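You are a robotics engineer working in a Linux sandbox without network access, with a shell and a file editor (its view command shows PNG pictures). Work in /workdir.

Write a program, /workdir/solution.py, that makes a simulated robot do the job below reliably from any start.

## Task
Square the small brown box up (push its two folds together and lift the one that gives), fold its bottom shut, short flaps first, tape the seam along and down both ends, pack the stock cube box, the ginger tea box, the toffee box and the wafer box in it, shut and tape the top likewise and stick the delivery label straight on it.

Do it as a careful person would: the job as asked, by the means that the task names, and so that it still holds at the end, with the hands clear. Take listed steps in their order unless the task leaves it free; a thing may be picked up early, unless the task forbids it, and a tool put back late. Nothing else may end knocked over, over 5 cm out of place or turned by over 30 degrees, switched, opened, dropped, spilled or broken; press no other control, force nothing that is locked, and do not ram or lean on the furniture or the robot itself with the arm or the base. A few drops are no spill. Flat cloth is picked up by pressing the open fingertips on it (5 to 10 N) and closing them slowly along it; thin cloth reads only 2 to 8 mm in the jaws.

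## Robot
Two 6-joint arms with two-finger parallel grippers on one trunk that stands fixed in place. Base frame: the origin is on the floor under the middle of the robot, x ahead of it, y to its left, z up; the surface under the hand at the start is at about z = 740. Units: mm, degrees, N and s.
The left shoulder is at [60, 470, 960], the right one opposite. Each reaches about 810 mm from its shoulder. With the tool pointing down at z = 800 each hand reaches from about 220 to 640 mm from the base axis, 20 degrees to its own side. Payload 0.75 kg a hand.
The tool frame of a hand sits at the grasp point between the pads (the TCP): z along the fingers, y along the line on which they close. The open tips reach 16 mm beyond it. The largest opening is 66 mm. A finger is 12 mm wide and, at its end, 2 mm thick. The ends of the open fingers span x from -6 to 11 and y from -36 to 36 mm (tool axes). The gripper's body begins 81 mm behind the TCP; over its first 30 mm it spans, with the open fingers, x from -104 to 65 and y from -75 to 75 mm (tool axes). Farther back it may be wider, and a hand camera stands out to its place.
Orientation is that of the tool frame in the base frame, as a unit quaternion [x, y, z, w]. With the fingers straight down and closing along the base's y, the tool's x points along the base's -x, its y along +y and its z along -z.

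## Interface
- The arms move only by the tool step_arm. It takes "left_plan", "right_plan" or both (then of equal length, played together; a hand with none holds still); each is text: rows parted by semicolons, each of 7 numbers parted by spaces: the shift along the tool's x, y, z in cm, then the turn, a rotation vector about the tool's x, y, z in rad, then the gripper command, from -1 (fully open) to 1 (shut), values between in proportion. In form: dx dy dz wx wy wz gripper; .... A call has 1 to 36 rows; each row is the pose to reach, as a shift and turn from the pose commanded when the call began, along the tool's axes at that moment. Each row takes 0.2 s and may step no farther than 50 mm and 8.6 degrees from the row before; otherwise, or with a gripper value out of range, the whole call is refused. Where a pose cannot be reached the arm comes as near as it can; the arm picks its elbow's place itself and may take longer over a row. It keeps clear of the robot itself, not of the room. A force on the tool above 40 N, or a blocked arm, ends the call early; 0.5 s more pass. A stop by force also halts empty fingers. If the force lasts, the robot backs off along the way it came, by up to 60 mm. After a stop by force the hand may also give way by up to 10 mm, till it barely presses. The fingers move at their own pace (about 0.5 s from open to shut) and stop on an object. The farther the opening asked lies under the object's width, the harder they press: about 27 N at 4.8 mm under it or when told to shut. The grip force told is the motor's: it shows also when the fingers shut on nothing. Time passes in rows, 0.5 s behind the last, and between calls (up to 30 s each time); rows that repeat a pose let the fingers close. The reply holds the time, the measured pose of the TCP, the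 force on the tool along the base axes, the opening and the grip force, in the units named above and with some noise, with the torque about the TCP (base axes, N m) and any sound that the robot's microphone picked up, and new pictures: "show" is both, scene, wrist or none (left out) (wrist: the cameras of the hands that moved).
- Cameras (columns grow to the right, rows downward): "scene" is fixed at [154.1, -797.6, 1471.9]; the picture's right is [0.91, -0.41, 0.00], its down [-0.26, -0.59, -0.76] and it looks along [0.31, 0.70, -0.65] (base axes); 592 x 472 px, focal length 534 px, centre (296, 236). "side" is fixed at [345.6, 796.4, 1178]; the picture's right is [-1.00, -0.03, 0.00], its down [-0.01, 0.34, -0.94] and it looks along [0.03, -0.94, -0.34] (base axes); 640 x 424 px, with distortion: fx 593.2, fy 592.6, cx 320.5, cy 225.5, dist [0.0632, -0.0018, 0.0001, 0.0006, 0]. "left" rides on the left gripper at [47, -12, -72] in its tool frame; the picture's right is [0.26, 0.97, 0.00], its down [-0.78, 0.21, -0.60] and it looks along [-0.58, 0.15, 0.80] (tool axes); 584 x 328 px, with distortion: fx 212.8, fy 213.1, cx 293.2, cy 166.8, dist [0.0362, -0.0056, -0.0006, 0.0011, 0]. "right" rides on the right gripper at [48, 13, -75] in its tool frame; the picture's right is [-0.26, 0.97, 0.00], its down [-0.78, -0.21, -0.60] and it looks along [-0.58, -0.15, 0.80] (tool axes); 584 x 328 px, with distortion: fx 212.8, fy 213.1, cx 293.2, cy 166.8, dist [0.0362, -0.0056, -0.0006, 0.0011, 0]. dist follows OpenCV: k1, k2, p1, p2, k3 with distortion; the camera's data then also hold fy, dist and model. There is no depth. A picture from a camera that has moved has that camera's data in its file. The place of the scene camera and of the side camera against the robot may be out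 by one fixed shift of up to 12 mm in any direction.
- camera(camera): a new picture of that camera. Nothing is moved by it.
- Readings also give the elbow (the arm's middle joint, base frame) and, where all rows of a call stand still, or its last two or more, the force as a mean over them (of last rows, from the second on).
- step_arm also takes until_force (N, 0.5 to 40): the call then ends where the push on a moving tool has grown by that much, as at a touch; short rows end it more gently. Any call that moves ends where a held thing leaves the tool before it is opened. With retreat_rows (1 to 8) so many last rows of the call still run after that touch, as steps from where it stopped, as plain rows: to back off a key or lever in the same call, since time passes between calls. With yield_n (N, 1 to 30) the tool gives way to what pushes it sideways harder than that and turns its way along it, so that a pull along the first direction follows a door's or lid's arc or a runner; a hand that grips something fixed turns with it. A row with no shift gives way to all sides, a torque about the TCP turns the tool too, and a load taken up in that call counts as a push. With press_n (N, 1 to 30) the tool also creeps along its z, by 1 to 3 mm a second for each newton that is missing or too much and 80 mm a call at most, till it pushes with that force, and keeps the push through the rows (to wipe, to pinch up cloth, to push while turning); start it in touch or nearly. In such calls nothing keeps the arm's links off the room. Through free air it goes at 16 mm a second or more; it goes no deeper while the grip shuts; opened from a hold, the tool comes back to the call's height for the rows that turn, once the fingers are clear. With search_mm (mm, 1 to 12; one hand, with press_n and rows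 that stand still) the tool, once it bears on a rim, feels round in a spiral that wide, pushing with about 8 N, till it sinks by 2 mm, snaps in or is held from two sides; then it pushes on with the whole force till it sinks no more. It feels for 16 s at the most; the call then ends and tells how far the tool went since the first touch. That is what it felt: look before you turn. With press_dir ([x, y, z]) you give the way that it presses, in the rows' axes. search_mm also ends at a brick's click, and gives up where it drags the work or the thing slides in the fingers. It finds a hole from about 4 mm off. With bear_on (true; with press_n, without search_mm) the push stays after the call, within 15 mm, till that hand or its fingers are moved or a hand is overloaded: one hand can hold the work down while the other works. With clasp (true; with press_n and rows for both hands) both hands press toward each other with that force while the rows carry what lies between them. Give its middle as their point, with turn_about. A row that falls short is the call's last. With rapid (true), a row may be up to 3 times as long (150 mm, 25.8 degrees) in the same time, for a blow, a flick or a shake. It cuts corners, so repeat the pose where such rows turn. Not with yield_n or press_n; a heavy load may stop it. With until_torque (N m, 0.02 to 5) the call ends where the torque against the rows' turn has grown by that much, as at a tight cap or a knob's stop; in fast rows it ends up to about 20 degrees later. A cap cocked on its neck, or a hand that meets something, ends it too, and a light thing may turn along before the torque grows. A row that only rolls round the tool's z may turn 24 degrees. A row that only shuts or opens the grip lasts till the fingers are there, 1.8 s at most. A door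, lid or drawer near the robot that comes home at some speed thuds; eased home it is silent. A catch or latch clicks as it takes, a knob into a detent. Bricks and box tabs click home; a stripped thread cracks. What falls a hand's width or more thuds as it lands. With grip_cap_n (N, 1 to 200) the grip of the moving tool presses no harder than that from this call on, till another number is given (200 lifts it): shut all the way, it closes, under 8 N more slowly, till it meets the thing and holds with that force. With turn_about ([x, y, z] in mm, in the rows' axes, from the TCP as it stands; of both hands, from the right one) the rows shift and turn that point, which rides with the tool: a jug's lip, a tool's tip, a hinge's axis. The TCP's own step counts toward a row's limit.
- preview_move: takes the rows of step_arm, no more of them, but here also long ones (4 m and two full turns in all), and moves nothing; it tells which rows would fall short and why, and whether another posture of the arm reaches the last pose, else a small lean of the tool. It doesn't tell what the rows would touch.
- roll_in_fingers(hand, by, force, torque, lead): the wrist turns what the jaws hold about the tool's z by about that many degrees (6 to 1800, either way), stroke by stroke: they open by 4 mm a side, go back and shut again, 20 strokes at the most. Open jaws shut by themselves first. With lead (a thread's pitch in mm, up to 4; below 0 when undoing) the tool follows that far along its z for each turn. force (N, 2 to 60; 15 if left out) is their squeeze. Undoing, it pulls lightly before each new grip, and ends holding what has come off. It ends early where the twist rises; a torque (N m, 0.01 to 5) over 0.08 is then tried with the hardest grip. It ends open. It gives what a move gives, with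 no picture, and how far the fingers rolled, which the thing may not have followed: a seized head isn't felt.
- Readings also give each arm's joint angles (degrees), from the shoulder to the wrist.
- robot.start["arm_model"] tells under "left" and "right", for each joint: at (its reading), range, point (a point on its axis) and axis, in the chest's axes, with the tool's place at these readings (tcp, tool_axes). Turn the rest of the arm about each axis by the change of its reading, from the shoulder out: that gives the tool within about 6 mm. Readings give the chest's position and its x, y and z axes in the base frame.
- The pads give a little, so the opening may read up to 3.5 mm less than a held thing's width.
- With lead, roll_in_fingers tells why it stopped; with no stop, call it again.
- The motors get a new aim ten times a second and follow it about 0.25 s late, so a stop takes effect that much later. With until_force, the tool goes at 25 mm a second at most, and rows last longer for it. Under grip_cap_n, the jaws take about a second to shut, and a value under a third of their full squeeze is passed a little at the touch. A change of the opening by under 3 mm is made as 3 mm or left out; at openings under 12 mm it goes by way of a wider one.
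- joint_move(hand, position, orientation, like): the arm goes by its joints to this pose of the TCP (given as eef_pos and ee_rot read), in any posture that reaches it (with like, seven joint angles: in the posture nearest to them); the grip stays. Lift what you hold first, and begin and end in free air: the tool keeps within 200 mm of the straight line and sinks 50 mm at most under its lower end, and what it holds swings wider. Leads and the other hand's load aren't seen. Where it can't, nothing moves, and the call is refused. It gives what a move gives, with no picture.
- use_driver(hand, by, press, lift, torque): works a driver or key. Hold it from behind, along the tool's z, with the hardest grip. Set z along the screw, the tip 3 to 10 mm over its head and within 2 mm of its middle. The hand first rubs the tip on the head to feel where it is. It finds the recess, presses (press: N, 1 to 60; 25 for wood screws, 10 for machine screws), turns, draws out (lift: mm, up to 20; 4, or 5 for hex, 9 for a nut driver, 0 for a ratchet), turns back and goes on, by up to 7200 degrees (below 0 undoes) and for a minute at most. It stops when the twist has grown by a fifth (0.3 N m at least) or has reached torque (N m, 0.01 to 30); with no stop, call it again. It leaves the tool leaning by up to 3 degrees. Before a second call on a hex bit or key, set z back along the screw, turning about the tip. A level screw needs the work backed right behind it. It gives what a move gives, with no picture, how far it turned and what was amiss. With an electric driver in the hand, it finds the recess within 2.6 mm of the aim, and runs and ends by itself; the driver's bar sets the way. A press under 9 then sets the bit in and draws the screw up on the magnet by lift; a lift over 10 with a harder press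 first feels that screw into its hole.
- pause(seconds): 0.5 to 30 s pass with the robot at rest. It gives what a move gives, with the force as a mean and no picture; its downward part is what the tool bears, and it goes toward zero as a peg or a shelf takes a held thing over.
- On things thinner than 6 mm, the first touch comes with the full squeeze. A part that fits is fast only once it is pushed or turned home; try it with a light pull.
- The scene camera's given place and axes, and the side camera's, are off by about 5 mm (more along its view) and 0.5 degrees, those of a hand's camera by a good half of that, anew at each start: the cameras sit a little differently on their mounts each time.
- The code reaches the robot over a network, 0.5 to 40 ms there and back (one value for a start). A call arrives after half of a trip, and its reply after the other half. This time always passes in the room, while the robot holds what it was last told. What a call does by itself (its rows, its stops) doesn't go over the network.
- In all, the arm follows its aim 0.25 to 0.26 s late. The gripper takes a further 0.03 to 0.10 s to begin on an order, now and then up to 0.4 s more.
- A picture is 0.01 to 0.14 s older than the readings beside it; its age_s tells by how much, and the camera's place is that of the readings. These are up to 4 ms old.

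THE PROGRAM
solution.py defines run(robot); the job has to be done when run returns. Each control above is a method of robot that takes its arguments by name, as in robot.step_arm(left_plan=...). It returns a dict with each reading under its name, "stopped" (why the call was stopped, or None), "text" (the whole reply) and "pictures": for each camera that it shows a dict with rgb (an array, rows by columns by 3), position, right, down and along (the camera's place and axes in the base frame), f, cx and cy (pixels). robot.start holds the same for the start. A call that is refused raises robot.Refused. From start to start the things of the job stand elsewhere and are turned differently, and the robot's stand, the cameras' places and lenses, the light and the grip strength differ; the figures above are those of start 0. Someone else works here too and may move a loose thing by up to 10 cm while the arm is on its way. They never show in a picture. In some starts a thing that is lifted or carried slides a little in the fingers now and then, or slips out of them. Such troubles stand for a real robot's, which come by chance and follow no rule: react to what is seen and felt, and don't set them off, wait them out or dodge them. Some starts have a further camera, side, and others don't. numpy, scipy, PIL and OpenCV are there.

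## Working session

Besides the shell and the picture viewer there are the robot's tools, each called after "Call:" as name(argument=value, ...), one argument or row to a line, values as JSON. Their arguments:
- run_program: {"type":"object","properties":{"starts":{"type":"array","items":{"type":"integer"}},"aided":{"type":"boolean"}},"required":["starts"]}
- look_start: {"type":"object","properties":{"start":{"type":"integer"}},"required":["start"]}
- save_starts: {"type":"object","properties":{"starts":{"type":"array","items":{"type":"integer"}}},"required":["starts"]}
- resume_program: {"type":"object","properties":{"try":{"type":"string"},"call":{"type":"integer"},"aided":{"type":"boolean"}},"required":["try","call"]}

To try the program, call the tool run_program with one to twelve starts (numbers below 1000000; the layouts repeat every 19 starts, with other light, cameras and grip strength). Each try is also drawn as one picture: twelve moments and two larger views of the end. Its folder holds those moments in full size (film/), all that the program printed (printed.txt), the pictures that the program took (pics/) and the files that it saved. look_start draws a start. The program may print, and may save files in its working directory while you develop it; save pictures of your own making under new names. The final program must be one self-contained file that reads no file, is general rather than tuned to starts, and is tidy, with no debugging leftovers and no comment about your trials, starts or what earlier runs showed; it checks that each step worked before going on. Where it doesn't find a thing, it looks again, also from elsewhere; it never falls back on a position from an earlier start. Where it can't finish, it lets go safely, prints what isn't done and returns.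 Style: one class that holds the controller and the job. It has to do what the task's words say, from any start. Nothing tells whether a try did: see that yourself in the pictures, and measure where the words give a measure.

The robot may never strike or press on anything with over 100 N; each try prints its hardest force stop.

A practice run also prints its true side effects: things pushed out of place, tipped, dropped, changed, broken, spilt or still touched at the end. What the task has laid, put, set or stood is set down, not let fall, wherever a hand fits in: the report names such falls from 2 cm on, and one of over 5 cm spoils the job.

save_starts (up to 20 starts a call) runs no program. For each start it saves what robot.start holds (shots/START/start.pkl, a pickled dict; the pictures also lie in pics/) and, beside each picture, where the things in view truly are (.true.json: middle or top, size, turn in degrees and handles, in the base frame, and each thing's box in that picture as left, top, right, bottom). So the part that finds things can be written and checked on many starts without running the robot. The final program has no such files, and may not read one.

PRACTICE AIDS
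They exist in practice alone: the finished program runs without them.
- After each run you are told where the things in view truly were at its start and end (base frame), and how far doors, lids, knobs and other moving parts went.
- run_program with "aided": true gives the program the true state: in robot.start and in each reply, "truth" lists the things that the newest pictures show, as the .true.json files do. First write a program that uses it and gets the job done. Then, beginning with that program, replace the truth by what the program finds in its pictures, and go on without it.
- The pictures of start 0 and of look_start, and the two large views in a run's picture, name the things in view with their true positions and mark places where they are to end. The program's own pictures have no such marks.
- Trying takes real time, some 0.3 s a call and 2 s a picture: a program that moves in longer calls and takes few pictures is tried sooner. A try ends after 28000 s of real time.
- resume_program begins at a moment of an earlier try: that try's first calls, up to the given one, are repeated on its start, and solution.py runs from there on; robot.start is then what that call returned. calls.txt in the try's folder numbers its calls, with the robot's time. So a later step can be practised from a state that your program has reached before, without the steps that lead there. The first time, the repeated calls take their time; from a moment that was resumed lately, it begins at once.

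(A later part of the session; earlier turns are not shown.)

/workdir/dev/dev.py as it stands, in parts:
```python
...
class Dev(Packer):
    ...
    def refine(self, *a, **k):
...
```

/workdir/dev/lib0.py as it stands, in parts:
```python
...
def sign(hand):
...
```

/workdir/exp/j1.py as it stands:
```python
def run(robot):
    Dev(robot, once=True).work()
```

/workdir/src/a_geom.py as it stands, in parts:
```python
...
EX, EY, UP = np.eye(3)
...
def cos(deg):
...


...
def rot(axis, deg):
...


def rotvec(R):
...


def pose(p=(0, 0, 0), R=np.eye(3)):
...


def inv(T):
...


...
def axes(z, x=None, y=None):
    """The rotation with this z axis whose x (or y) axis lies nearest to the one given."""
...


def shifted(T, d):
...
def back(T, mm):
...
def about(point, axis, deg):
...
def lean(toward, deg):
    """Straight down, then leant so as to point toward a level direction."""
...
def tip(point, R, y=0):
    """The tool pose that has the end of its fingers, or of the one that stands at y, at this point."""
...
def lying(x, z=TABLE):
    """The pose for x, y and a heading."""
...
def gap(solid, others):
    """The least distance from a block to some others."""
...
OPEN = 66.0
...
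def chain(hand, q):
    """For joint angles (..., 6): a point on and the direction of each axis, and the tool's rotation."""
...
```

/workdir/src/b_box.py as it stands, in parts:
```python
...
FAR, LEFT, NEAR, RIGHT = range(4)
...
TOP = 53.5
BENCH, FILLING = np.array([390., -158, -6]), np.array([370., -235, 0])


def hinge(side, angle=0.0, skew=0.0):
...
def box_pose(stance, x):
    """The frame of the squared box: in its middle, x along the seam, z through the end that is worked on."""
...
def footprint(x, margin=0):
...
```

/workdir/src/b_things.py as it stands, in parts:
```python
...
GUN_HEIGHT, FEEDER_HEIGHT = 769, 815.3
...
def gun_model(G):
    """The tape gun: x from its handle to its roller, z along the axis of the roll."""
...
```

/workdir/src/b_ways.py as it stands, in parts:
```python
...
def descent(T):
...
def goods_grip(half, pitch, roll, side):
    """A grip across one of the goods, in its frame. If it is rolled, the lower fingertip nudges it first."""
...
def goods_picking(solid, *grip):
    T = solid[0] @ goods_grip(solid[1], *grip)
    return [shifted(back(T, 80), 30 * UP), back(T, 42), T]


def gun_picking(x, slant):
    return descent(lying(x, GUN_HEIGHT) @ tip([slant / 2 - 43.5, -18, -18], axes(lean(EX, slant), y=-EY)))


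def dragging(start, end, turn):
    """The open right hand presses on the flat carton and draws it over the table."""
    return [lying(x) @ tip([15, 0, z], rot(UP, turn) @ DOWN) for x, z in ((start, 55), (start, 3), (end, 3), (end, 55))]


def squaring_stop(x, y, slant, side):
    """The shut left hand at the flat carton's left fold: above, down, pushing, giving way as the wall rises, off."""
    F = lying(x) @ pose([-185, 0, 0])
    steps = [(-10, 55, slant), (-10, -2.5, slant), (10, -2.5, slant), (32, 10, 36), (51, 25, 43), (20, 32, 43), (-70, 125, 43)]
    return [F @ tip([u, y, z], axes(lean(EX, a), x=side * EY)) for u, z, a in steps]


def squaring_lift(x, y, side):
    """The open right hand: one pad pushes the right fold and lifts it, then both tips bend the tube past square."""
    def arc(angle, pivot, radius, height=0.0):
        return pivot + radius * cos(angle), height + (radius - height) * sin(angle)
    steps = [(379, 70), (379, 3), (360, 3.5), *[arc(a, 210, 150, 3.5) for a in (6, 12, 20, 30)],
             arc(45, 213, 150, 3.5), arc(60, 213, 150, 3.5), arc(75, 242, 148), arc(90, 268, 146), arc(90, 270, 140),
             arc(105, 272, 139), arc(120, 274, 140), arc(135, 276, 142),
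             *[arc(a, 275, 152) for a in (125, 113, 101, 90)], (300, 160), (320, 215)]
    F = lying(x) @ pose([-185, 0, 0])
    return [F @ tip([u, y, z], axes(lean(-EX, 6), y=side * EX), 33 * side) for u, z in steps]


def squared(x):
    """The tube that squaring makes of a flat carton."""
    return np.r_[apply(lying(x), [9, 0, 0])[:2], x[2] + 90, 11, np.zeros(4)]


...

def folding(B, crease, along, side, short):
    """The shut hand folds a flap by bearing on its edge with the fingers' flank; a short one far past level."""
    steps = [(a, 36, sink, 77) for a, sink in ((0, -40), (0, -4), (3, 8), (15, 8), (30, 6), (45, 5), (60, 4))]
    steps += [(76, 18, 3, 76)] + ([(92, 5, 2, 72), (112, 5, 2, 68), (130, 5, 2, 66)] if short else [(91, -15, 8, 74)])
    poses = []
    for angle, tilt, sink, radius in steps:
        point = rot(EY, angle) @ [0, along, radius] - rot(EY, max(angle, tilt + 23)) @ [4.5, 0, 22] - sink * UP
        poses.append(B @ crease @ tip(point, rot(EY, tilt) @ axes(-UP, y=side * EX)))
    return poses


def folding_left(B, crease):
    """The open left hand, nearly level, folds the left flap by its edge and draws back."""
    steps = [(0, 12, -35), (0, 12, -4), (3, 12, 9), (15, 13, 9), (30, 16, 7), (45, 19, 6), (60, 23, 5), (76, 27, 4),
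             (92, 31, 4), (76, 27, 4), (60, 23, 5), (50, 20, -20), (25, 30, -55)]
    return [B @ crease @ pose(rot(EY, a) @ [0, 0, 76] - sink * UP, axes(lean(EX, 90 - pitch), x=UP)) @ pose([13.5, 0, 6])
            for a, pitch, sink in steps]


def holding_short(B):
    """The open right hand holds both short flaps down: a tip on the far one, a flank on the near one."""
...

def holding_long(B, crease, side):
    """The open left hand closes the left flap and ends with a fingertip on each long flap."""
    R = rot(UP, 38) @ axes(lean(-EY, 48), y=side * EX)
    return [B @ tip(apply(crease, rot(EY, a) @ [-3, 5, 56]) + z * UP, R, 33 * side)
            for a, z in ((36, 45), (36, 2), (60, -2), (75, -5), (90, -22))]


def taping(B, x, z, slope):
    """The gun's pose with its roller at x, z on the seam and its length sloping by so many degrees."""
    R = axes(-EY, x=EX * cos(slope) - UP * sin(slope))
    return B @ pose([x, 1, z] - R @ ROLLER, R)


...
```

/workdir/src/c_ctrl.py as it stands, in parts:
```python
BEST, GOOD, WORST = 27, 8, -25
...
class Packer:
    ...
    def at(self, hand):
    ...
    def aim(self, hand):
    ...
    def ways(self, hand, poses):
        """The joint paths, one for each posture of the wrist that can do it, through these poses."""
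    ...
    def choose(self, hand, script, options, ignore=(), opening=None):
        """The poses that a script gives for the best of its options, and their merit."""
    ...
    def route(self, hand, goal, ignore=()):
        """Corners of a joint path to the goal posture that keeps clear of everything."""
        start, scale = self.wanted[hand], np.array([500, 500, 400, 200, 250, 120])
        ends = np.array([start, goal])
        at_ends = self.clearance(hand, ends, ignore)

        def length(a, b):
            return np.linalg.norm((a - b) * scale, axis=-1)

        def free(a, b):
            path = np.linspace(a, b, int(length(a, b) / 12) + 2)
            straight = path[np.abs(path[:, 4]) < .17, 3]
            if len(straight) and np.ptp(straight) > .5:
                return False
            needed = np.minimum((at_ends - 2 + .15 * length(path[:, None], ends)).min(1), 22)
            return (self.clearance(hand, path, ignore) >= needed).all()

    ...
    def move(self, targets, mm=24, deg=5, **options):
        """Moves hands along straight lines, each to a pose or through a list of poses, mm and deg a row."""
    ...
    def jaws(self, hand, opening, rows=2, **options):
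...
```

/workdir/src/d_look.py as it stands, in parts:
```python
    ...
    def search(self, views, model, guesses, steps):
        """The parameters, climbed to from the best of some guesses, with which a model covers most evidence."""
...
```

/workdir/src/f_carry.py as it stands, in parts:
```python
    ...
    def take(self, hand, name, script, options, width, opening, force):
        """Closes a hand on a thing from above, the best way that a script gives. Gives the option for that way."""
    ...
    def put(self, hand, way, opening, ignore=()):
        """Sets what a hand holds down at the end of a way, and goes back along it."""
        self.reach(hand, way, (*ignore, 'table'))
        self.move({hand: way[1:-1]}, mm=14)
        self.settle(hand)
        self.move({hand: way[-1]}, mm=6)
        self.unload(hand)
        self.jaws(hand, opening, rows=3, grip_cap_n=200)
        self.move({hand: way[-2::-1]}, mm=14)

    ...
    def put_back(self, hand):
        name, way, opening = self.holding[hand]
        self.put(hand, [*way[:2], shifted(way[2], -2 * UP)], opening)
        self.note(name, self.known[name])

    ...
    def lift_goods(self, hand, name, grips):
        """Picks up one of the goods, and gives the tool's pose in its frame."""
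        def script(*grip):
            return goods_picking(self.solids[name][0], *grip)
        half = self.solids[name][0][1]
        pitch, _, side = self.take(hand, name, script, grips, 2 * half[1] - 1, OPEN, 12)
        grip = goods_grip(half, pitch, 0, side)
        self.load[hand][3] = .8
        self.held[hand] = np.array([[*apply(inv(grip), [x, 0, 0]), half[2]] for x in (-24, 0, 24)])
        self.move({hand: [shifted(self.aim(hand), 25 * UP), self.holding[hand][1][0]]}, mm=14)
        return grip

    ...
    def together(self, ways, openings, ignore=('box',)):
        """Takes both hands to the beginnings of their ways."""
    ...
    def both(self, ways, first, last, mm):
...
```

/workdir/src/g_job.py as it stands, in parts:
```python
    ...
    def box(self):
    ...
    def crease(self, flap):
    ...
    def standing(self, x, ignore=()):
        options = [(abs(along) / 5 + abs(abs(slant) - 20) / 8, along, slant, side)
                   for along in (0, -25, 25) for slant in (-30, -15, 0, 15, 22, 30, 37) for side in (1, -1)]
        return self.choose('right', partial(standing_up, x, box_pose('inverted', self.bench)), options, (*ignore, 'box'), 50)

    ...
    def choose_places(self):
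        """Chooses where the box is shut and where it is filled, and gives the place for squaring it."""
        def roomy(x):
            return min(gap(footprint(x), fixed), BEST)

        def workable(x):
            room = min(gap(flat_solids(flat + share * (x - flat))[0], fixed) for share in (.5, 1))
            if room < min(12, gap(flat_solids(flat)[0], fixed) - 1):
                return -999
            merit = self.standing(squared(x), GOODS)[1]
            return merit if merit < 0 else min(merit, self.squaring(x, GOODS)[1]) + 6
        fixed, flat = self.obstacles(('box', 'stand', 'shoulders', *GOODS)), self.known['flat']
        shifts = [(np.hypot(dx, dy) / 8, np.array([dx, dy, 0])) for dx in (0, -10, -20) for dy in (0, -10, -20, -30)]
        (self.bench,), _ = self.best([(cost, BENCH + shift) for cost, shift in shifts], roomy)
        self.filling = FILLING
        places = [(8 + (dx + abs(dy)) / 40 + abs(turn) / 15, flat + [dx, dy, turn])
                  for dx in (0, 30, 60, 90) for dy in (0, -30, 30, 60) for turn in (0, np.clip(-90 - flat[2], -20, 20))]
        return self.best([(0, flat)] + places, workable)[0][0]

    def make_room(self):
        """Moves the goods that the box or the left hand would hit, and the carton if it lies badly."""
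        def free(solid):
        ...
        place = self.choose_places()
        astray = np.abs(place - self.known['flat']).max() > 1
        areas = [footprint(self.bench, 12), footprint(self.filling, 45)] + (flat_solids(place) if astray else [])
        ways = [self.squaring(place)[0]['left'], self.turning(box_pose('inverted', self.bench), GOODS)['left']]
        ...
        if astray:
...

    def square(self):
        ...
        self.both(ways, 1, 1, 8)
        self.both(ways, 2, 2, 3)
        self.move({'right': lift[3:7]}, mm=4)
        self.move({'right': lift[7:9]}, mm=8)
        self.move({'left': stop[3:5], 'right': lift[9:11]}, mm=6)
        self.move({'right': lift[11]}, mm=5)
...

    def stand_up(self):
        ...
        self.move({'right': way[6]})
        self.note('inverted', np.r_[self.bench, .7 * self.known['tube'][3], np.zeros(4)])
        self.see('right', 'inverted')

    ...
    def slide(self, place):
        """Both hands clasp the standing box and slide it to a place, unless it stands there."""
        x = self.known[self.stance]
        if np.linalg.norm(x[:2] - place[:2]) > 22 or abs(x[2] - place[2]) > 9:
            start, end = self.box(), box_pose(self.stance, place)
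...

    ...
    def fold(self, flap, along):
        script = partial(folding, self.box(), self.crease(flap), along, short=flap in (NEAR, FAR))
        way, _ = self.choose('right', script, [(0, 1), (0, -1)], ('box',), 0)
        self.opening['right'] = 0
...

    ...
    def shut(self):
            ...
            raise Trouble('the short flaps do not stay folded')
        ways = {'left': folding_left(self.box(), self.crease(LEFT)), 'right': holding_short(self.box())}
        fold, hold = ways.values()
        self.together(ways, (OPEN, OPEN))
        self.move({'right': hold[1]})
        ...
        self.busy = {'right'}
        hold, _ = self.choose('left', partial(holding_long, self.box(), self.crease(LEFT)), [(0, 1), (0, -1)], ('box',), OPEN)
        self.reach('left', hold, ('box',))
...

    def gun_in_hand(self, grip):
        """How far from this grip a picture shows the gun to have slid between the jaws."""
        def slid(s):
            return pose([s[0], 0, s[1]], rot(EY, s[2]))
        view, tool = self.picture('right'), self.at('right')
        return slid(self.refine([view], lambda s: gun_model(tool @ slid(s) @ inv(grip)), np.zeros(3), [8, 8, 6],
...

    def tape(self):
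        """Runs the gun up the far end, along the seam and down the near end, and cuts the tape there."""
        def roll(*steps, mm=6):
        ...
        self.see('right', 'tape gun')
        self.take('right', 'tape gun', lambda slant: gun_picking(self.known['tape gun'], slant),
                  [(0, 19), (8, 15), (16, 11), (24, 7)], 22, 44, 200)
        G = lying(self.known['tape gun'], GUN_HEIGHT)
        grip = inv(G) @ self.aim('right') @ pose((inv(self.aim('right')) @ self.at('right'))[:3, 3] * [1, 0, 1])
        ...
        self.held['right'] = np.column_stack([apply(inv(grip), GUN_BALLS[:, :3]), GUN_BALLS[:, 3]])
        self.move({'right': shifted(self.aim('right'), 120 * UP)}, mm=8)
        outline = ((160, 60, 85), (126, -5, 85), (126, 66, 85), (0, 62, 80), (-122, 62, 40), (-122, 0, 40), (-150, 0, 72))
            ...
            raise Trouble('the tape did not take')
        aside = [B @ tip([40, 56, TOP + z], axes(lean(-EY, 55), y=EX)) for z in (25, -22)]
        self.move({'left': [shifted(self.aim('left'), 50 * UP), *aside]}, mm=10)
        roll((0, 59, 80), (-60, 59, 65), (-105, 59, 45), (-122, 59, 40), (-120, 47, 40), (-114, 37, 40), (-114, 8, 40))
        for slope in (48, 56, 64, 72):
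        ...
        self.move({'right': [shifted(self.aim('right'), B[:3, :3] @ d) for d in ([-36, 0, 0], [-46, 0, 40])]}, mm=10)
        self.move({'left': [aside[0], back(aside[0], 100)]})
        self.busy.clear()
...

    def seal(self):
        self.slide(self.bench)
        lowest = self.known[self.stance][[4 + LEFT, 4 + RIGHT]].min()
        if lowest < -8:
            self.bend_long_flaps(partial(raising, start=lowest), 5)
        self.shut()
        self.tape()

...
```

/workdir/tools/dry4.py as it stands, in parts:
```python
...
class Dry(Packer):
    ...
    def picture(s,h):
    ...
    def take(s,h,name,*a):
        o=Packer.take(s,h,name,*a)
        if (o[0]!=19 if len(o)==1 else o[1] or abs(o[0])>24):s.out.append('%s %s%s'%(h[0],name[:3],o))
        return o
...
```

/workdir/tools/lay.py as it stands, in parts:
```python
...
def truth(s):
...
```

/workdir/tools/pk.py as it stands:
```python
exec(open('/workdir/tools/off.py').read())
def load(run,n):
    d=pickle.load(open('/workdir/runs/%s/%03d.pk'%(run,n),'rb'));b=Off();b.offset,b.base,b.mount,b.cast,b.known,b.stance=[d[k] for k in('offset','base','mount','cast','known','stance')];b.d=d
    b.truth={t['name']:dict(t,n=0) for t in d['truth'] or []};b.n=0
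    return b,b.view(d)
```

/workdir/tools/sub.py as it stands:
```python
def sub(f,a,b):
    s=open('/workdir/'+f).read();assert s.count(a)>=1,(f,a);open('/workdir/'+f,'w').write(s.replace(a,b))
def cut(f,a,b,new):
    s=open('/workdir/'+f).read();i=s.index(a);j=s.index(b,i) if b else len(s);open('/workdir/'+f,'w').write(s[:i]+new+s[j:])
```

View /workdir/view/a.png

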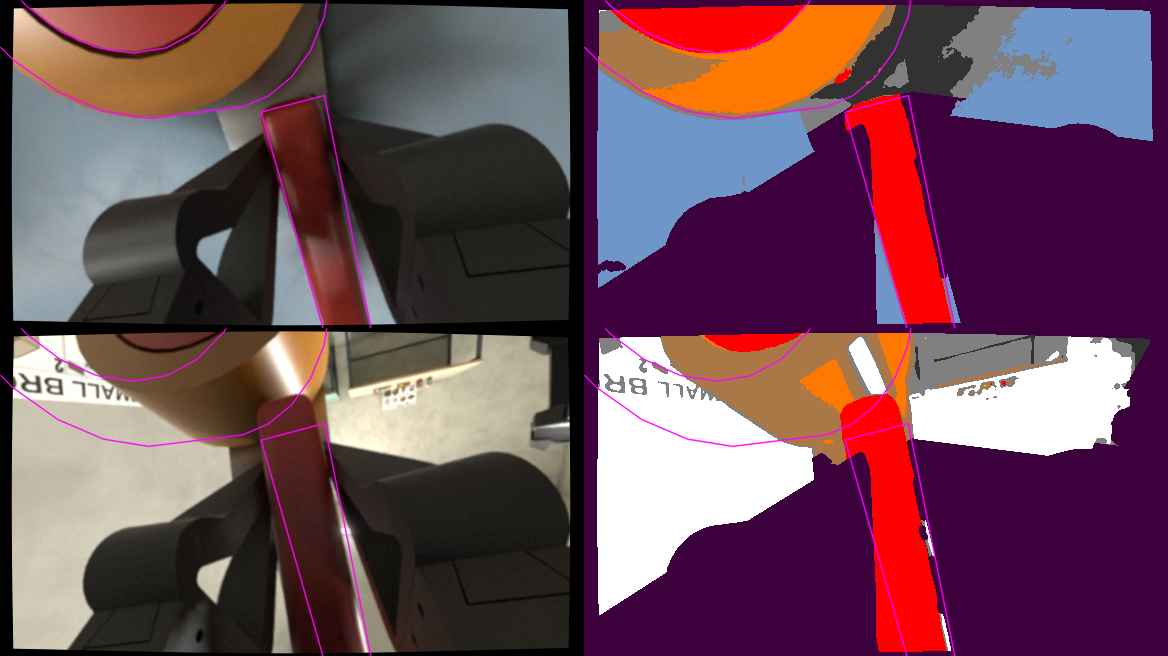

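```bash
cd /workdir && cat > /tmp/t.py <<'E'
exec(open('/workdir/tools/sub.py').read())
W='src/b_ways.py';J='src/g_job.py';C='src/f_carry.py'
sub(W,'above, down, pushing, giving way as the wall rises, off.','above, down on the table, following the rising wall, off.')
sub(W,"[(-10, 55, slant), (-10, -2.5, slant), (10, -2.5, slant), (32, 10, 36), (51, 25, 43), (20, 32, 43), (-70, 125, 43)]","[(-14, 55, slant), (-12, -2, slant), (-5, 8, slant), (26, 14, 36), (45, 27, 43), (14, 32, 43), (-75, 125, 43)]")
sub(W,"(379, 70), (379, 3), (360, 3.5), *[arc(a, 210, 150, 3.5)","(383, 70), (383, 3), (356, 3.5), *[arc(a, 207, 150, 3.5)")
sub(W,"arc(45, 213, 150, 3.5), arc(60, 213, 150, 3.5), arc(75, 242, 148), arc(90, 268, 146), arc(90, 270, 140),","arc(45, 211, 150, 3.5), arc(60, 211, 150, 3.5), arc(75, 242, 148), arc(90, 268, 146), arc(90, 270, 142),")
sub(W,"""    F = lying(x) @ pose([-185, 0, 0])
    return [F @ tip([u, y, z], axes(lean(-EX, 6)""","""    F = lying(x) @ pose([-191, 0, 0])
    return [F @ tip([u, y, z], axes(lean(-EX, 6)""")
sub(W,"[9, 0, 0])[:2], x[2] + 90, 11,","[4, 0, 0])[:2], x[2] + 90, 13,")
sub(J,"self.both(ways, 2, 2, 3)","self.move({'right': lift[2]}, mm=3)")
sub(J,"{'left': stop[3:5], 'right': lift[9:11]}","{'left': stop[2:5], 'right': lift[8:11]}")
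sub('src/b_box.py',"[390., -158, -6]","[390., -146, -6]")
sub(J,"partial(standing_up, x, box_pose('inverted', self.bench))","partial(standing_up, x, box_pose('inverted', self.bench - CREEP))")
sub(J,"np.r_[self.bench, .7 *","np.r_[self.bench - CREEP, .7 *")
sub(J,"return min(gap(footprint(x), fixed), BEST)","return min(gap(footprint(x), fixed), gap(footprint(x - CREEP), fixed), 12) * 2")
sub(J,"for dy in (0, -10, -20, -30)]","for dy in (0, -10, -20, -30, -40)]")
sub(J,"footprint(self.bench, 12)","footprint(self.bench - CREEP, 10)")
sub('src/b_box.py',"np.array([370., -235, 0])\n","np.array([370., -235, 0])\nCREEP = np.array([0, -10, -5])      # how the light, empty box shifts while its short flaps pull it square\n")
sub(W,"def folding(B, crease, along, side, short):","def folding(B, crease, along, short, side, slant):")
sub(W,"rot(EY, tilt) @ axes(-UP, y=side * EX)","rot(EY, tilt) @ axes(lean(EY, slant), y=side * EX)")
sub(J,"along, short=flap in (NEAR, FAR))","along, flap in (NEAR, FAR))")
sub(J,"way, _ = self.choose('right', script, [(0, 1), (0, -1)], ('box',), 0)","options = [(abs(slant) / 2, side, slant) for side in (1, -1) for slant in (0, 8, -8, 16, -16)]\n        way, _ = self.choose('right', script, options, ('box',), 0)")
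sub(W,"def folding_left(B, crease):","def folding_left(B, crease, along, turn):")
sub(W,"""    return [B @ crease @ pose(rot(EY, a) @ [0, 0, 76] - sink * UP, axes(lean(EX, 90 - pitch), x=UP)) @ pose([13.5, 0, 6])
            for a, pitch, sink in steps]""","""    return [B @ crease @ pose(rot(EY, a) @ [0, along, 76] - sink * UP, rot(UP, turn) @ axes(lean(EX, 90 - pitch), x=UP))
            @ pose([13.5, 0, 6]) for a, pitch, sink in steps]""")
sub(J,"""        ways = {'left': folding_left(self.box(), self.crease(LEFT)), 'right': holding_short(self.box())}
        fold, hold = ways.values()
        self.together(ways, (OPEN, OPEN))""","""        self.slide(self.bench)
        fold, _ = self.choose('left', partial(folding_left, self.box(), self.crease(LEFT)),
                              [(0, 0, 0), (5, -10, 7), (10, -20, 14), (15, -30, 20)], ('box',), OPEN)
        hold = holding_short(self.box())
        self.together({'left': fold, 'right': hold}, (OPEN, OPEN))""")
sub(W,"def holding_long(B, crease, side):","def holding_long(B, crease, side, turn):")
sub(W,"R = rot(UP, 38) @","R = rot(UP, turn) @")
sub(J,"hold, _ = self.choose('left', partial(holding_long, self.box(), self.crease(LEFT)), [(0, 1), (0, -1)], ('box',), OPEN)","options = [((turn - 38) / 1.5, side, turn) for side in (1, -1) for turn in (38, 46, 54)]\n        hold, _ = self.choose('left', partial(holding_long, self.box(), self.crease(LEFT)), options, ('box',), OPEN)")
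sub(W,"def taping(",'''def holding_aside(start, B, turn):
    """The left hand leaves the seam to the gun and holds the box beside it."""
    R = rot(UP, turn) @ axes(lean(-EY, 55), y=np.sign(start[:3, 1] @ B[:3, 0]) * EX)
    return [start, shifted(start, 50 * UP)] + [B @ tip([40 - turn, 56, TOP + z], R) for z in (25, -22)]


def taping(''')
cut(J,"        aside = [B @","        roll((0, 59","""        aside, _ = self.choose('left', partial(holding_aside, self.aim('left'), B), [(0, 0), (4, 8), (8, 16)], ('box',))
        self.move({'left': aside[1:]}, mm=10)
""")
sub(J,"[aside[0], back(aside[0], 100)]","[aside[2], back(aside[2], 100)]")
sub(W,"def dragging(",'''def gun_raising(G, grip):
    """The gun is raised by its handle while its head rests, as it would tip between the jaws if lifted level."""
    way = [G @ pose([-1.3 * a, 0, 0]) @ about([150, 0, -29], EY, a) @ grip for a in (0, 12, 25, 38, 50)]
    return way + [shifted(way[-1], 45 * UP)]


def dragging(''')
cut(J,"        self.move({'right': shifted(self.aim('right'), 120 * UP)}, mm=8)","        outline","""        way = gun_raising(G, grip)
        self.holding['right'] = ('tape gun', way[::-1], 44)
        self.move({'right': way[1:]}, mm=8, deg=3)
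""")
sub(C,"self.put(hand, [*way[:2], shifted(way[2], -2 * UP)], opening)","self.put(hand, way, opening)")
sub(C,"self.move({hand: way[-2::-1]}, mm=14)","self.move({hand: way[1::-1] if len(way) == 3 else descent(way[-1])[0]}, mm=14)")
sub(C,"        grip = goods_grip(half, pitch, 0, side)\n        self.load","        grip = shifted(goods_grip(half, pitch, 0, side), (self.at(hand) - self.aim(hand))[2, 3] * UP)\n        self.load")
sub('src/c_ctrl.py',"""        def free(a, b):""","""        def lever(path):
            return np.abs(np.cross(self.load[hand][:3], chain(hand, path)[2][:, 2])[:, 1]).max()

        def free(a, b):""")
sub('src/c_ctrl.py',"if len(straight) and np.ptp(straight) > .5:","if len(straight) and np.ptp(straight) > .5 or lever(path) > lever(ends) + 4:")
sub('src/c_ctrl.py',"that keeps clear of everything.","that keeps clear of everything and does not tip the load.")
cut(J,"        view, tool = self.picture('right')","    def tape(","""
        def model(s):
            return gun_model(self.at('right') @ slid(s) @ inv(grip))
        views = [self.picture('right')]
        rough = self.search(views, model, [np.array([0, 0, a]) for a in range(-30, 31, 6)], [4, 4, 3])
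        return slid(self.refine(views, model, rough, [4, 4, 4])[0])

""")
sub(J,"> 22 or abs(x[2] - place[2]) > 9:","> 20 or abs(x[2] - place[2]) > 7:")
E
python3 /tmp/t.py; cat > /tmp/t.py <<'E'
exec(open('/workdir/tools/pk.py').read())
ims=[]
for n in (152,156):
    b,v=load('045_start17',n);grip=inv(lying([0,0,0],GUN_HEIGHT))@gun_picking([0,0,0],19)[2]
    S=b.gun_in_hand(grip);print(S[:3,3],np.degrees(rotvec(S[:3,:3])),(b.at('right')@S@inv(grip))[:3,3],b.truth[GUN]['centre'],b.truth[GUN]['tilt'],np.degrees(np.arccos((b.at('right')@S@inv(grip))[2,2])))
E
python3 /tmp/t.py; python3 - <<'E'
import pickle,numpy as np
L=pickle.load(open('tools/layouts.pkl','rb'));L[17]['tape gun']=np.array([491,-488,25.]);L[1]['tape gun']=np.array([440,-515,27.]);pickle.dump(L,open('tools/layouts.pkl','wb'))
E
python3 tools/dry4.py
```

```text
[0.4 0.  0.8] [0.  2.4 0. ] [ 487.3 -493.6  769.9] [492.0, -488.0, 769.0] 0 2.4955384012418835
[ 5.7  0.  -7.1] [  0.  -32.9   0. ] [ 569.5 -176.6 1068.3] [568.0, -163.0, 1062.0] 118 122.00985309175687
0 t960 n311 p51 cpu9 | 
1 t894 n292 p49 cpu9 | 
2 t980 n310 p51 cpu9 | drag [0 0 20]; sto->[310 40]; plan:1123 r m1(e2 c7); plan:1123 r m2(e2 c7); r waf[24, 28, -1]
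3 t981 n311 p51 cpu10 | put:1146 r m-2(e1 c38); l sto[12, -9, -1]; put:1146 r m-1(e1 c38)
4 t183 n58 p13 cpu2 | ERR shut and tape its bottom: a move is out of reach ['seal:1489', 'tape:1459', 'move:838']
5 t946 n296 p49 cpu8 | r tap[11]
6 t780 n260 p47 cpu9 | drag [0 0 20]; tof->[445 160]; turn_over:1323 l m4(e4 c3); slide:1340 l m-14(e9 c-3); HIT slide:1344 feeder -4; HIT bend_long_flaps:1350 feeder -1; ERR shut and tape the top: a move is out of reach ['seal:1489', 'tape:1459', 'move:838']
7 t925 n295 p49 cpu8 | put:1146 r m-13(e2 c0)
8 t200 n71 p15 cpu3 | l tof[0, 9, 1]; tof->[400 80]; ERR shut and tape its bottom: a move is out of reach ['seal:1489', 'tape:1459', 'move:838']
9 t202 n71 p15 cpu2 | sto->[310 80]; ERR shut and tape its bottom: a move is out of reach ['seal:1489', 'tape:1459', 'move:838']
10 t176 n58 p13 cpu2 | ERR shut and tape its bottom: a move is out of reach ['seal:1489', 'tape:1459', 'move:838']
11 t215 n74 p15 cpu3 | drag [0 0 17]; gin->[490 320]; r tap[11]; ERR shut and tape its bottom: a move is out of reach ['seal:1489', 'tape:1459', 'move:838']
12 t889 n279 p47 cpu7 | 
13 t976 n312 p51 cpu10 | drag [0 30 16]; tof->[445 0]; sto->[400 80]
14 t971 n309 p51 cpu8 | l tof[0, 28, -1]
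15 t902 n299 p52 cpu10 | bench [370 -156 -6]; waf->[355 120]; tof->[490 120]; HIT tape:1476 stand -7; label:1505 l m-28(e16 c-7); ERR stick the label on: the left hand cannot get at its work ['label:1505', 'reach:45', 'reach:865']
16 t1016 n338 p55 cpu11 | gin->[355 120]; waf->[490 40]; turn_over:1323 l m3(e4 c2); r sto[36, 28, 1]
17 t957 n317 p53 cpu12 | drag [0 30 20]; tof->[355 80]; sto->[490 280]
18 t747 n256 p47 cpu6 | sto->[310 40]; r tof[36, 0, 1]; ERR shut and tape the top: a move is out of reach ['seal:1489', 'tape:1459', 'move:838']
```

```bash
cd /workdir && cat > /tmp/t.py <<'E'
exec(open('/workdir/tools/sub.py').read())
W='src/b_ways.py';J='src/g_job.py';C='src/f_carry.py'
cut(W,"def gun_picking(","def dragging(",'''def gun_picking(x, slant, aside):
    """The gun is gripped, then raised while its roller rests: lifted level, it would tip between the jaws."""
    G, grip = lying(x, GUN_HEIGHT), tip([slant / 2 - 42.5, -18, -18], axes(lean(EX, slant), y=-EY))
    way = [G @ pose([-a * cos(aside), 0, 0]) @ about([148, -57, -29], rot(UP, -aside) @ EY, a) @ grip for a in (12, 25, 38, 50)]
    return descent(G @ grip) + way + [shifted(way[-1], 45 * UP)]


''')
cut(J,"        self.take('right', 'tape gun'","        G = lying","""        options = [(2 * (19 - slant) + abs(aside - 40) / 10, slant, aside) for slant in (19, 15, 11, 7) for aside in (0, 20, 40, 60)]
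        self.take('right', 'tape gun', lambda *o: gun_picking(self.known['tape gun'], *o), options, 22, 44, 200)
""")
sub(J,"""        way = gun_raising(G, grip)
        self.holding['right'] = ('tape gun', way[::-1], 44)
        self.move({'right': way[1:]}, mm=8, deg=3)""","""        self.move({'right': self.holding['right'][1][3:]}, mm=8, deg=3)""")
sub(W,"    return [shifted(back(T, 80), 30 * UP), back(T, 42), T]","    above = shifted(back(T, 80), 30 * UP)\n    return [above, back(T, 42), T, shifted(T, 25 * UP), above]")
sub(C,"[shifted(self.aim(hand), 25 * UP), self.holding[hand][1][0]]","self.holding[hand][1][3:]")
sub(C,"self.put(hand, way, opening)\n","self.put(hand, way[:1:-1], opening)\n")
sub('tools/dry4.py',"len(o)==1","len(o)==2")
E
python3 /tmp/t.py; python3 tools/dry4.py 3 4 6 7 8 9 10 11 18 17 1; ./mk2.sh exp/j1.py
```

```text
3 t980 n312 p51 cpu11 | l sto[12, -9, -1]
4 t995 n314 p51 cpu8 | 
6 t960 n308 p51 cpu9 | drag [0 0 20]; tof->[445 160]; turn_over:1321 l m4(e4 c3); slide:1338 l m-14(e9 c-3); HIT slide:1342 feeder -4; HIT bend_long_flaps:1348 feeder -1
7 t936 n297 p49 cpu7 | put:1144 r m3(e9 c0)
8 t965 n308 p51 cpu9 | l tof[0, 9, 1]; tof->[400 80]
9 t932 n306 p51 cpu7 | sto->[310 80]
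10 t943 n296 p49 cpu8 | r waf[-24, -9, 1]
11 t325 n99 p17 cpu4 | drag [0 0 17]; gin->[490 320]; r tap[11, 40]; turn_over:1321 r m-109(e10 c-22); ERR turn it over: the right hand cannot get at its work ['turn_over:1321', 'together:1208', 'reach:45']
18 t911 n301 p51 cpu7 | sto->[310 40]; r tof[36, 0, 1]
17 t970 n319 p53 cpu13 | drag [0 30 20]; tof->[355 80]; sto->[490 280]
1 t917 n295 p49 cpu9 | 
```

Call:
run_program(
  starts=[1,4,10],
  aided=true,
)

```text
start 1: the program ran to its end; ended at 514 s after 174 calls; force stops 0; side effects: order cubes is still touched; picture: runs/046_start1/film.png
truly, at the start (base frame, mm): stock cube box middle [301.0, 81.0, 755.0], turned 11.0 degrees; small brown box inside top [327.0, -147.0, 818.0], turned -64.0 degrees; ginger tea box middle [289.0, 215.0, 760.0], turned 27.0 degrees; toffee box middle [429.0, 60.0, 756.0], turned 164.0 degrees; wafer box middle [425.0, 203.0, 759.0], turned 168.0 degrees; delivery label middle [573.0, 167.0, 815.0], turned -78.0 degrees; small brown box left wall middle [352.0, -96.0, 748.0], turned to 2.0 degrees (shut 90.0, open 0.0); small brown box back wall middle [432.0, -263.0, 751.0], turned to 178.0 degrees (shut 90.0, open 0.0); small brown box front bottom flap middle [288.0, -166.0, 742.0], turned to 0.0 degrees (shut 90.0, open 0.0); small brown box front top flap middle [448.0, -90.0, 742.0], turned to 0.0 degrees (shut 90.0, open 0.0); small brown box left bottom flap middle [276.0, -133.0, 748.0], turned to 0.0 degrees (shut 90.0, open 0.0); small brown box left top flap middle [429.0, -60.0, 748.0], turned to 0.0 degrees (shut 90.0, open 0.0); small brown box back bottom flap middle [352.0, -302.0, 751.0], turned to 0.0 degrees (shut 90.0, open 0.0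); small brown box back top flap middle [513.0, -225.0, 751.0], turned to 0.0 degrees (shut 90.0, open 0.0); small brown box right wall middle [448.0, -295.0, 744.0], turned to 2.0 degrees (shut 90.0, open 0.0); small brown box right bottom flap middle [371.0, -332.0, 744.0], turned to -0.0 degrees (shut 90.0, open 0.0)
truly, at the end (base frame, mm): small brown box middle [380.0, -152.0, 792.0], turned -1.0 degrees; stock cube box middle [284.0, 82.0, 858.0], turned 11.0 degrees; small brown box inside top [378.0, -229.0, 748.0], turned -1.0 degrees; ginger tea box middle [289.0, 215.0, 760.0], turned 27.0 degrees; toffee box middle [429.0, 62.0, 756.0], turned 164.0 degrees; wafer box middle [425.0, 203.0, 759.0], turned 168.0 degrees; delivery label middle [573.0, 167.0, 815.0], turned -78.0 degrees; small brown box front top flap middle [380.0, -139.0, 879.0], turned to -20.7 degrees (shut 90.0, open 0.0); small brown box left top flap middle [267.0, -226.0, 877.0], turned to 0.0 degrees (shut 90.0, open 0.0); small brown box front bottom flap middle [379.0, -190.0, 742.0], turned to 90.2 degrees (shut 90.0, open 0.0); small brown box left wall middle [267.0, -226.0, 792.0], turned to 89.7 degrees (shut 90.0, open 0.0); small brown box left bottom flap middle [305.0, -227.0, 746.0], turned to 89.9 degrees (shut 90.0, open 0.0); label feeder middle [598.0, 172.0, 777.0], turned -78.0 degrees; small brown box right bottom flap middle [452.0, -231.0, 746.0], turned to 89.9 degrees (shut 90.0, open 0.0); small brown box right top flap middle [490.0, -232.0, 877.0], turned to 0.0 degrees (shut 90.0, open 0.0); small brown box back bottom flap middle [378.0, -268.0, 742.0], turned to 90.2 degrees (shut 90.0, open 0.0)
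truly, parts that move: small brown box left wall turns from 90 (shut) to 0 (open) degrees: 2 at the start, 2 to 92.9 on the way, 89.7 at the end; small brown box back wall turns from 90 (shut) to 0 (open) degrees: 178 at the start, 87.1 to 178 on the way, 90.3 at the end; small brown box front bottom flap turns from 90 (shut) to 0 (open) degrees: 0 at the start, -0.8 to 90.3 on the way, 90.2 at the end; small brown box front top flap turns from 90 (shut) to 0 (open) degrees: 0 at the start, -20.7 to 1.9 on the way, -20.7 at the end; small brown box left bottom flap turns from 90 (shut) to 0 (open) degrees: 0 at the start, 0 to 129.3 on the way, 89.9 at the end; small brown box left top flap turns from 90 (shut) to 0 (open) degrees: 0 at the start, 0 to 0 on the way, 0 at the end; small brown box back bottom flap turns from 90 (shut) to 0 (open) degrees: 0 at the start, -9 to 90.3 on the way, 90.2 at the end; small brown box back top flap turns from 90 (shut) to 0 (open) degrees: 0 at the start, -25.1 to 3.6 on the way, -25.1 at the end
Could not pack the stock cube box: the right hand cannot get at its work.

start 4: the program ran to its end; ended at 588 s after 196 calls; force stops 0; side effects: order cubes is still touched; picture: runs/046_start4/film.png
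truly, at the start (base frame, mm): small brown box middle [401.0, -155.0, 742.0], turned -88.0 degrees; stock cube box middle [257.0, 144.0, 755.0], turned -22.0 degrees; small brown box inside top [356.0, -157.0, 818.0], turned -88.0 degrees; ginger tea box middle [259.0, 260.0, 760.0], turned 14.0 degrees; toffee box middle [431.0, 62.0, 756.0], turned 32.0 degrees; wafer box middle [412.0, 204.0, 759.0], turned -18.0 degrees; delivery label middle [546.0, 127.0, 815.0], turned -71.0 degrees; small brown box left wall middle [399.0, -120.0, 748.0], turned to 2.0 degrees (shut 90.0, open 0.0); small brown box left bottom flap middle [315.0, -124.0, 748.0], turned to 0.0 degrees (shut 90.0, open 0.0); small brown box front bottom flap middle [312.0, -159.0, 742.0], turned to 0.0 degrees (shut 90.0, open 0.0); small brown box left top flap middle [484.0, -117.0, 748.0], turned to 0.0 degrees (shut 90.0, open 0.0); small brown box front top flap middle [490.0, -152.0, 742.0], turned to 0.0 degrees (shut 90.0, open 0.0); small brown box back wall middle [407.0, -305.0, 751.0], turned to 178.0 degrees (shut 90.0, open 0.0); small brown box back bottom flap middle [318.0, -309.0, 751.0], turned to 0.0 degrees (shut 90.0, open 0.0); small brown box back top flap middle [496.0, -302.0, 751.0], turned to 0.0 degrees (shut 90.0, open 0.0); label feeder middle [570.0, 135.0, 777.0], turned -71.0 degrees
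truly, at the end (base frame, mm): small brown box middle [367.0, -157.0, 792.0], turned 0.0 degrees; stock cube box middle [285.0, -7.0, 860.0], turned -164.0 degrees; small brown box inside top [367.0, -234.0, 748.0], turned 0.0 degrees; ginger tea box middle [259.0, 260.0, 760.0], turned 14.0 degrees; toffee box middle [431.0, 62.0, 756.0], turned 32.0 degrees; wafer box middle [412.0, 204.0, 759.0], turned -18.0 degrees; delivery label middle [546.0, 127.0, 815.0], turned -71.0 degrees; small brown box front top flap middle [367.0, -144.0, 879.0], turned to -20.3 degrees (shut 90.0, open 0.0); small brown box left top flap middle [255.0, -233.0, 877.0], turned to 0.0 degrees (shut 90.0, open 0.0); small brown box left wall middle [255.0, -233.0, 792.0], turned to 89.6 degrees (shut 90.0, open 0.0); small brown box front bottom flap middle [367.0, -195.0, 742.0], turned to 90.2 degrees (shut 90.0, open 0.0); small brown box left bottom flap middle [293.0, -233.0, 746.0], turned to 89.9 degrees (shut 90.0, open 0.0); small brown box right top flap middle [479.0, -234.0, 877.0], turned to 0.0 degrees (shut 90.0, open 0.0); small brown box right bottom flap middle [441.0, -234.0, 746.0], turned to 89.9 degrees (shut 90.0, open 0.0); small brown box back bottom flap middle [367.0, -272.0, 742.0], turned to 90.2 degrees (shut 90.0, open 0.0); small brown box right wall middle [479.0, -234.0, 792.0], turned to 89.6 degrees (shut 90.0, open 0.0)
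truly, parts that move: small brown box left wall turns from 90 (shut) to 0 (open) degrees: 2 at the start, 2 to 89.7 on the way, 89.6 at the end; small brown box left bottom flap turns from 90 (shut) to 0 (open) degrees: 0 at the start, 0 to 125.3 on the way, 89.9 at the end; small brown box front bottom flap turns from 90 (shut) to 0 (open) degrees: 0 at the start, -1.5 to 90.3 on the way, 90.2 at the end; small brown box left top flap turns from 90 (shut) to 0 (open) degrees: 0 at the start, 0 to 0 on the way, 0 at the end; small brown box front top flap turns from 90 (shut) to 0 (open) degrees: 0 at the start, -20.3 to 4 on the way, -20.3 at the end; small brown box back wall turns from 90 (shut) to 0 (open) degrees: 178 at the start, 90.3 to 178 on the way, 90.4 at the end; small brown box back bottom flap turns from 90 (shut) to 0 (open) degrees: 0 at the start, -10.7 to 90.3 on the way, 90.2 at the end; small brown box back top flap turns from 90 (shut) to 0 (open) degrees: 0 at the start, -26.2 to 1.9 on the way, -26.2 at the end
Could not pack the stock cube box: the right hand cannot get at its work.

start 10: the program ran to its end; ended at 346 s after 123 calls; force stops 1, the hardest at 40 N; side effects: order carton back bottom is still touched; order carton front bottom is still touched; order gun is still touched; picture: runs/046_start10/film.png
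truly, at the start (base frame, mm): small brown box middle [375.0, -153.0, 742.0], turned -73.0 degrees; stock cube box middle [352.0, 87.0, 755.0], turned -107.0 degrees; small brown box inside top [332.0, -166.0, 818.0], turned -73.0 degrees; ginger tea box middle [336.0, 238.0, 760.0], turned -14.0 degrees; toffee box middle [447.0, 103.0, 756.0], turned 51.0 degrees; wafer box middle [561.0, -25.0, 759.0], turned -152.0 degrees; delivery label middle [570.0, 118.0, 815.0], turned -63.0 degrees; small brown box back bottom flap middle [333.0, -322.0, 751.0], turned to 0.0 degrees (shut 90.0, open 0.0); small brown box back wall middle [418.0, -297.0, 751.0], turned to 178.0 degrees (shut 90.0, open 0.0); small brown box front bottom flap middle [290.0, -179.0, 742.0], turned to 0.0 degrees (shut 90.0, open 0.0); small brown box left bottom flap middle [283.0, -144.0, 748.0], turned to 0.0 degrees (shut 90.0, open 0.0); small brown box left wall middle [365.0, -120.0, 748.0], turned to 2.0 degrees (shut 90.0, open 0.0); small brown box right bottom flap middle [346.0, -355.0, 744.0], turned to -0.0 degrees (shut 90.0, open 0.0); small brown box right wall middle [428.0, -331.0, 744.0], turned to 2.0 degrees (shut 90.0, open 0.0); small brown box back top flap middle [503.0, -272.0, 751.0], turned to 0.0 degrees (shut 90.0, open 0.0); small brown box front top flap middle [460.0, -128.0, 742.0], turned to 0.0 degrees (shut 90.0, open 0.0)
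truly, at the end (base frame, mm): small brown box middle [386.0, -62.0, 866.0], turned 171.0 degrees; stock cube box middle [352.0, 87.0, 755.0], turned -107.0 degrees; small brown box inside top [374.0, -138.0, 911.0], turned 171.0 degrees; ginger tea box middle [336.0, 238.0, 760.0], turned -14.0 degrees; toffee box middle [447.0, 103.0, 756.0], turned 51.0 degrees; wafer box middle [561.0, -25.0, 759.0], turned -152.0 degrees; delivery label middle [570.0, 118.0, 815.0], turned -63.0 degrees; small brown box front bottom flap middle [380.0, -100.0, 917.0], turned to 89.9 degrees (shut 90.0, open 0.0); small brown box back bottom flap middle [368.0, -176.0, 918.0], turned to 89.4 degrees (shut 90.0, open 0.0); small brown box right bottom flap middle [301.0, -127.0, 913.0], turned to 89.7 degrees (shut 90.0, open 0.0); red tape gun middle [423.0, -499.0, 769.0], turned 4.0 degrees; small brown box left bottom flap middle [447.0, -149.0, 913.0], turned to 89.7 degrees (shut 90.0, open 0.0); small brown box back wall middle [362.0, -214.0, 866.0], turned to 90.2 degrees (shut 90.0, open 0.0); small brown box right wall middle [264.0, -121.0, 866.0], turned to 89.8 degrees (shut 90.0, open 0.0); small brown box left wall middle [485.0, -155.0, 866.0], turned to 89.8 degrees (shut 90.0, open 0.0); small brown box front top flap middle [386.0, -64.0, 778.0], turned to 3.0 degrees (shut 90.0, open 0.0)
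truly, parts that move: small brown box back bottom flap turns from 90 (shut) to 0 (open) degrees: 0 at the start, -8.8 to 90.3 on the way, 89.4 at the end; small brown box back wall turns from 90 (shut) to 0 (open) degrees: 178 at the start, 90.2 to 178 on the way, 90.2 at the end; small brown box front bottom flap turns from 90 (shut) to 0 (open) degrees: 0 at the start, -1.2 to 90.3 on the way, 89.9 at the end; small brown box left bottom flap turns from 90 (shut) to 0 (open) degrees: 0 at the start, 0 to 128.3 on the way, 89.7 at the end; small brown box left wall turns from 90 (shut) to 0 (open) degrees: 2 at the start, 2 to 89.8 on the way, 89.8 at the end; small brown box right bottom flap turns from 90 (shut) to 0 (open) degrees: -0 at the start, -0 to 126.8 on the way, 89.7 at the end; small brown box right wall turns from 90 (shut) to 0 (open) degrees: 2 at the start, 2 to 89.8 on the way, 89.8 at the end; small brown box back top flap turns from 90 (shut) to 0 (open) degrees: 0 at the start, -1.2 to 1.5 on the way, -0.9 at the end
Could not shut and tape its bottom: a move ended early: stopped in row 1 (right hand): the force on the tool passed its limit at 40 N (the readings are from after the stop); the commanded pose is now the measured one.
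```

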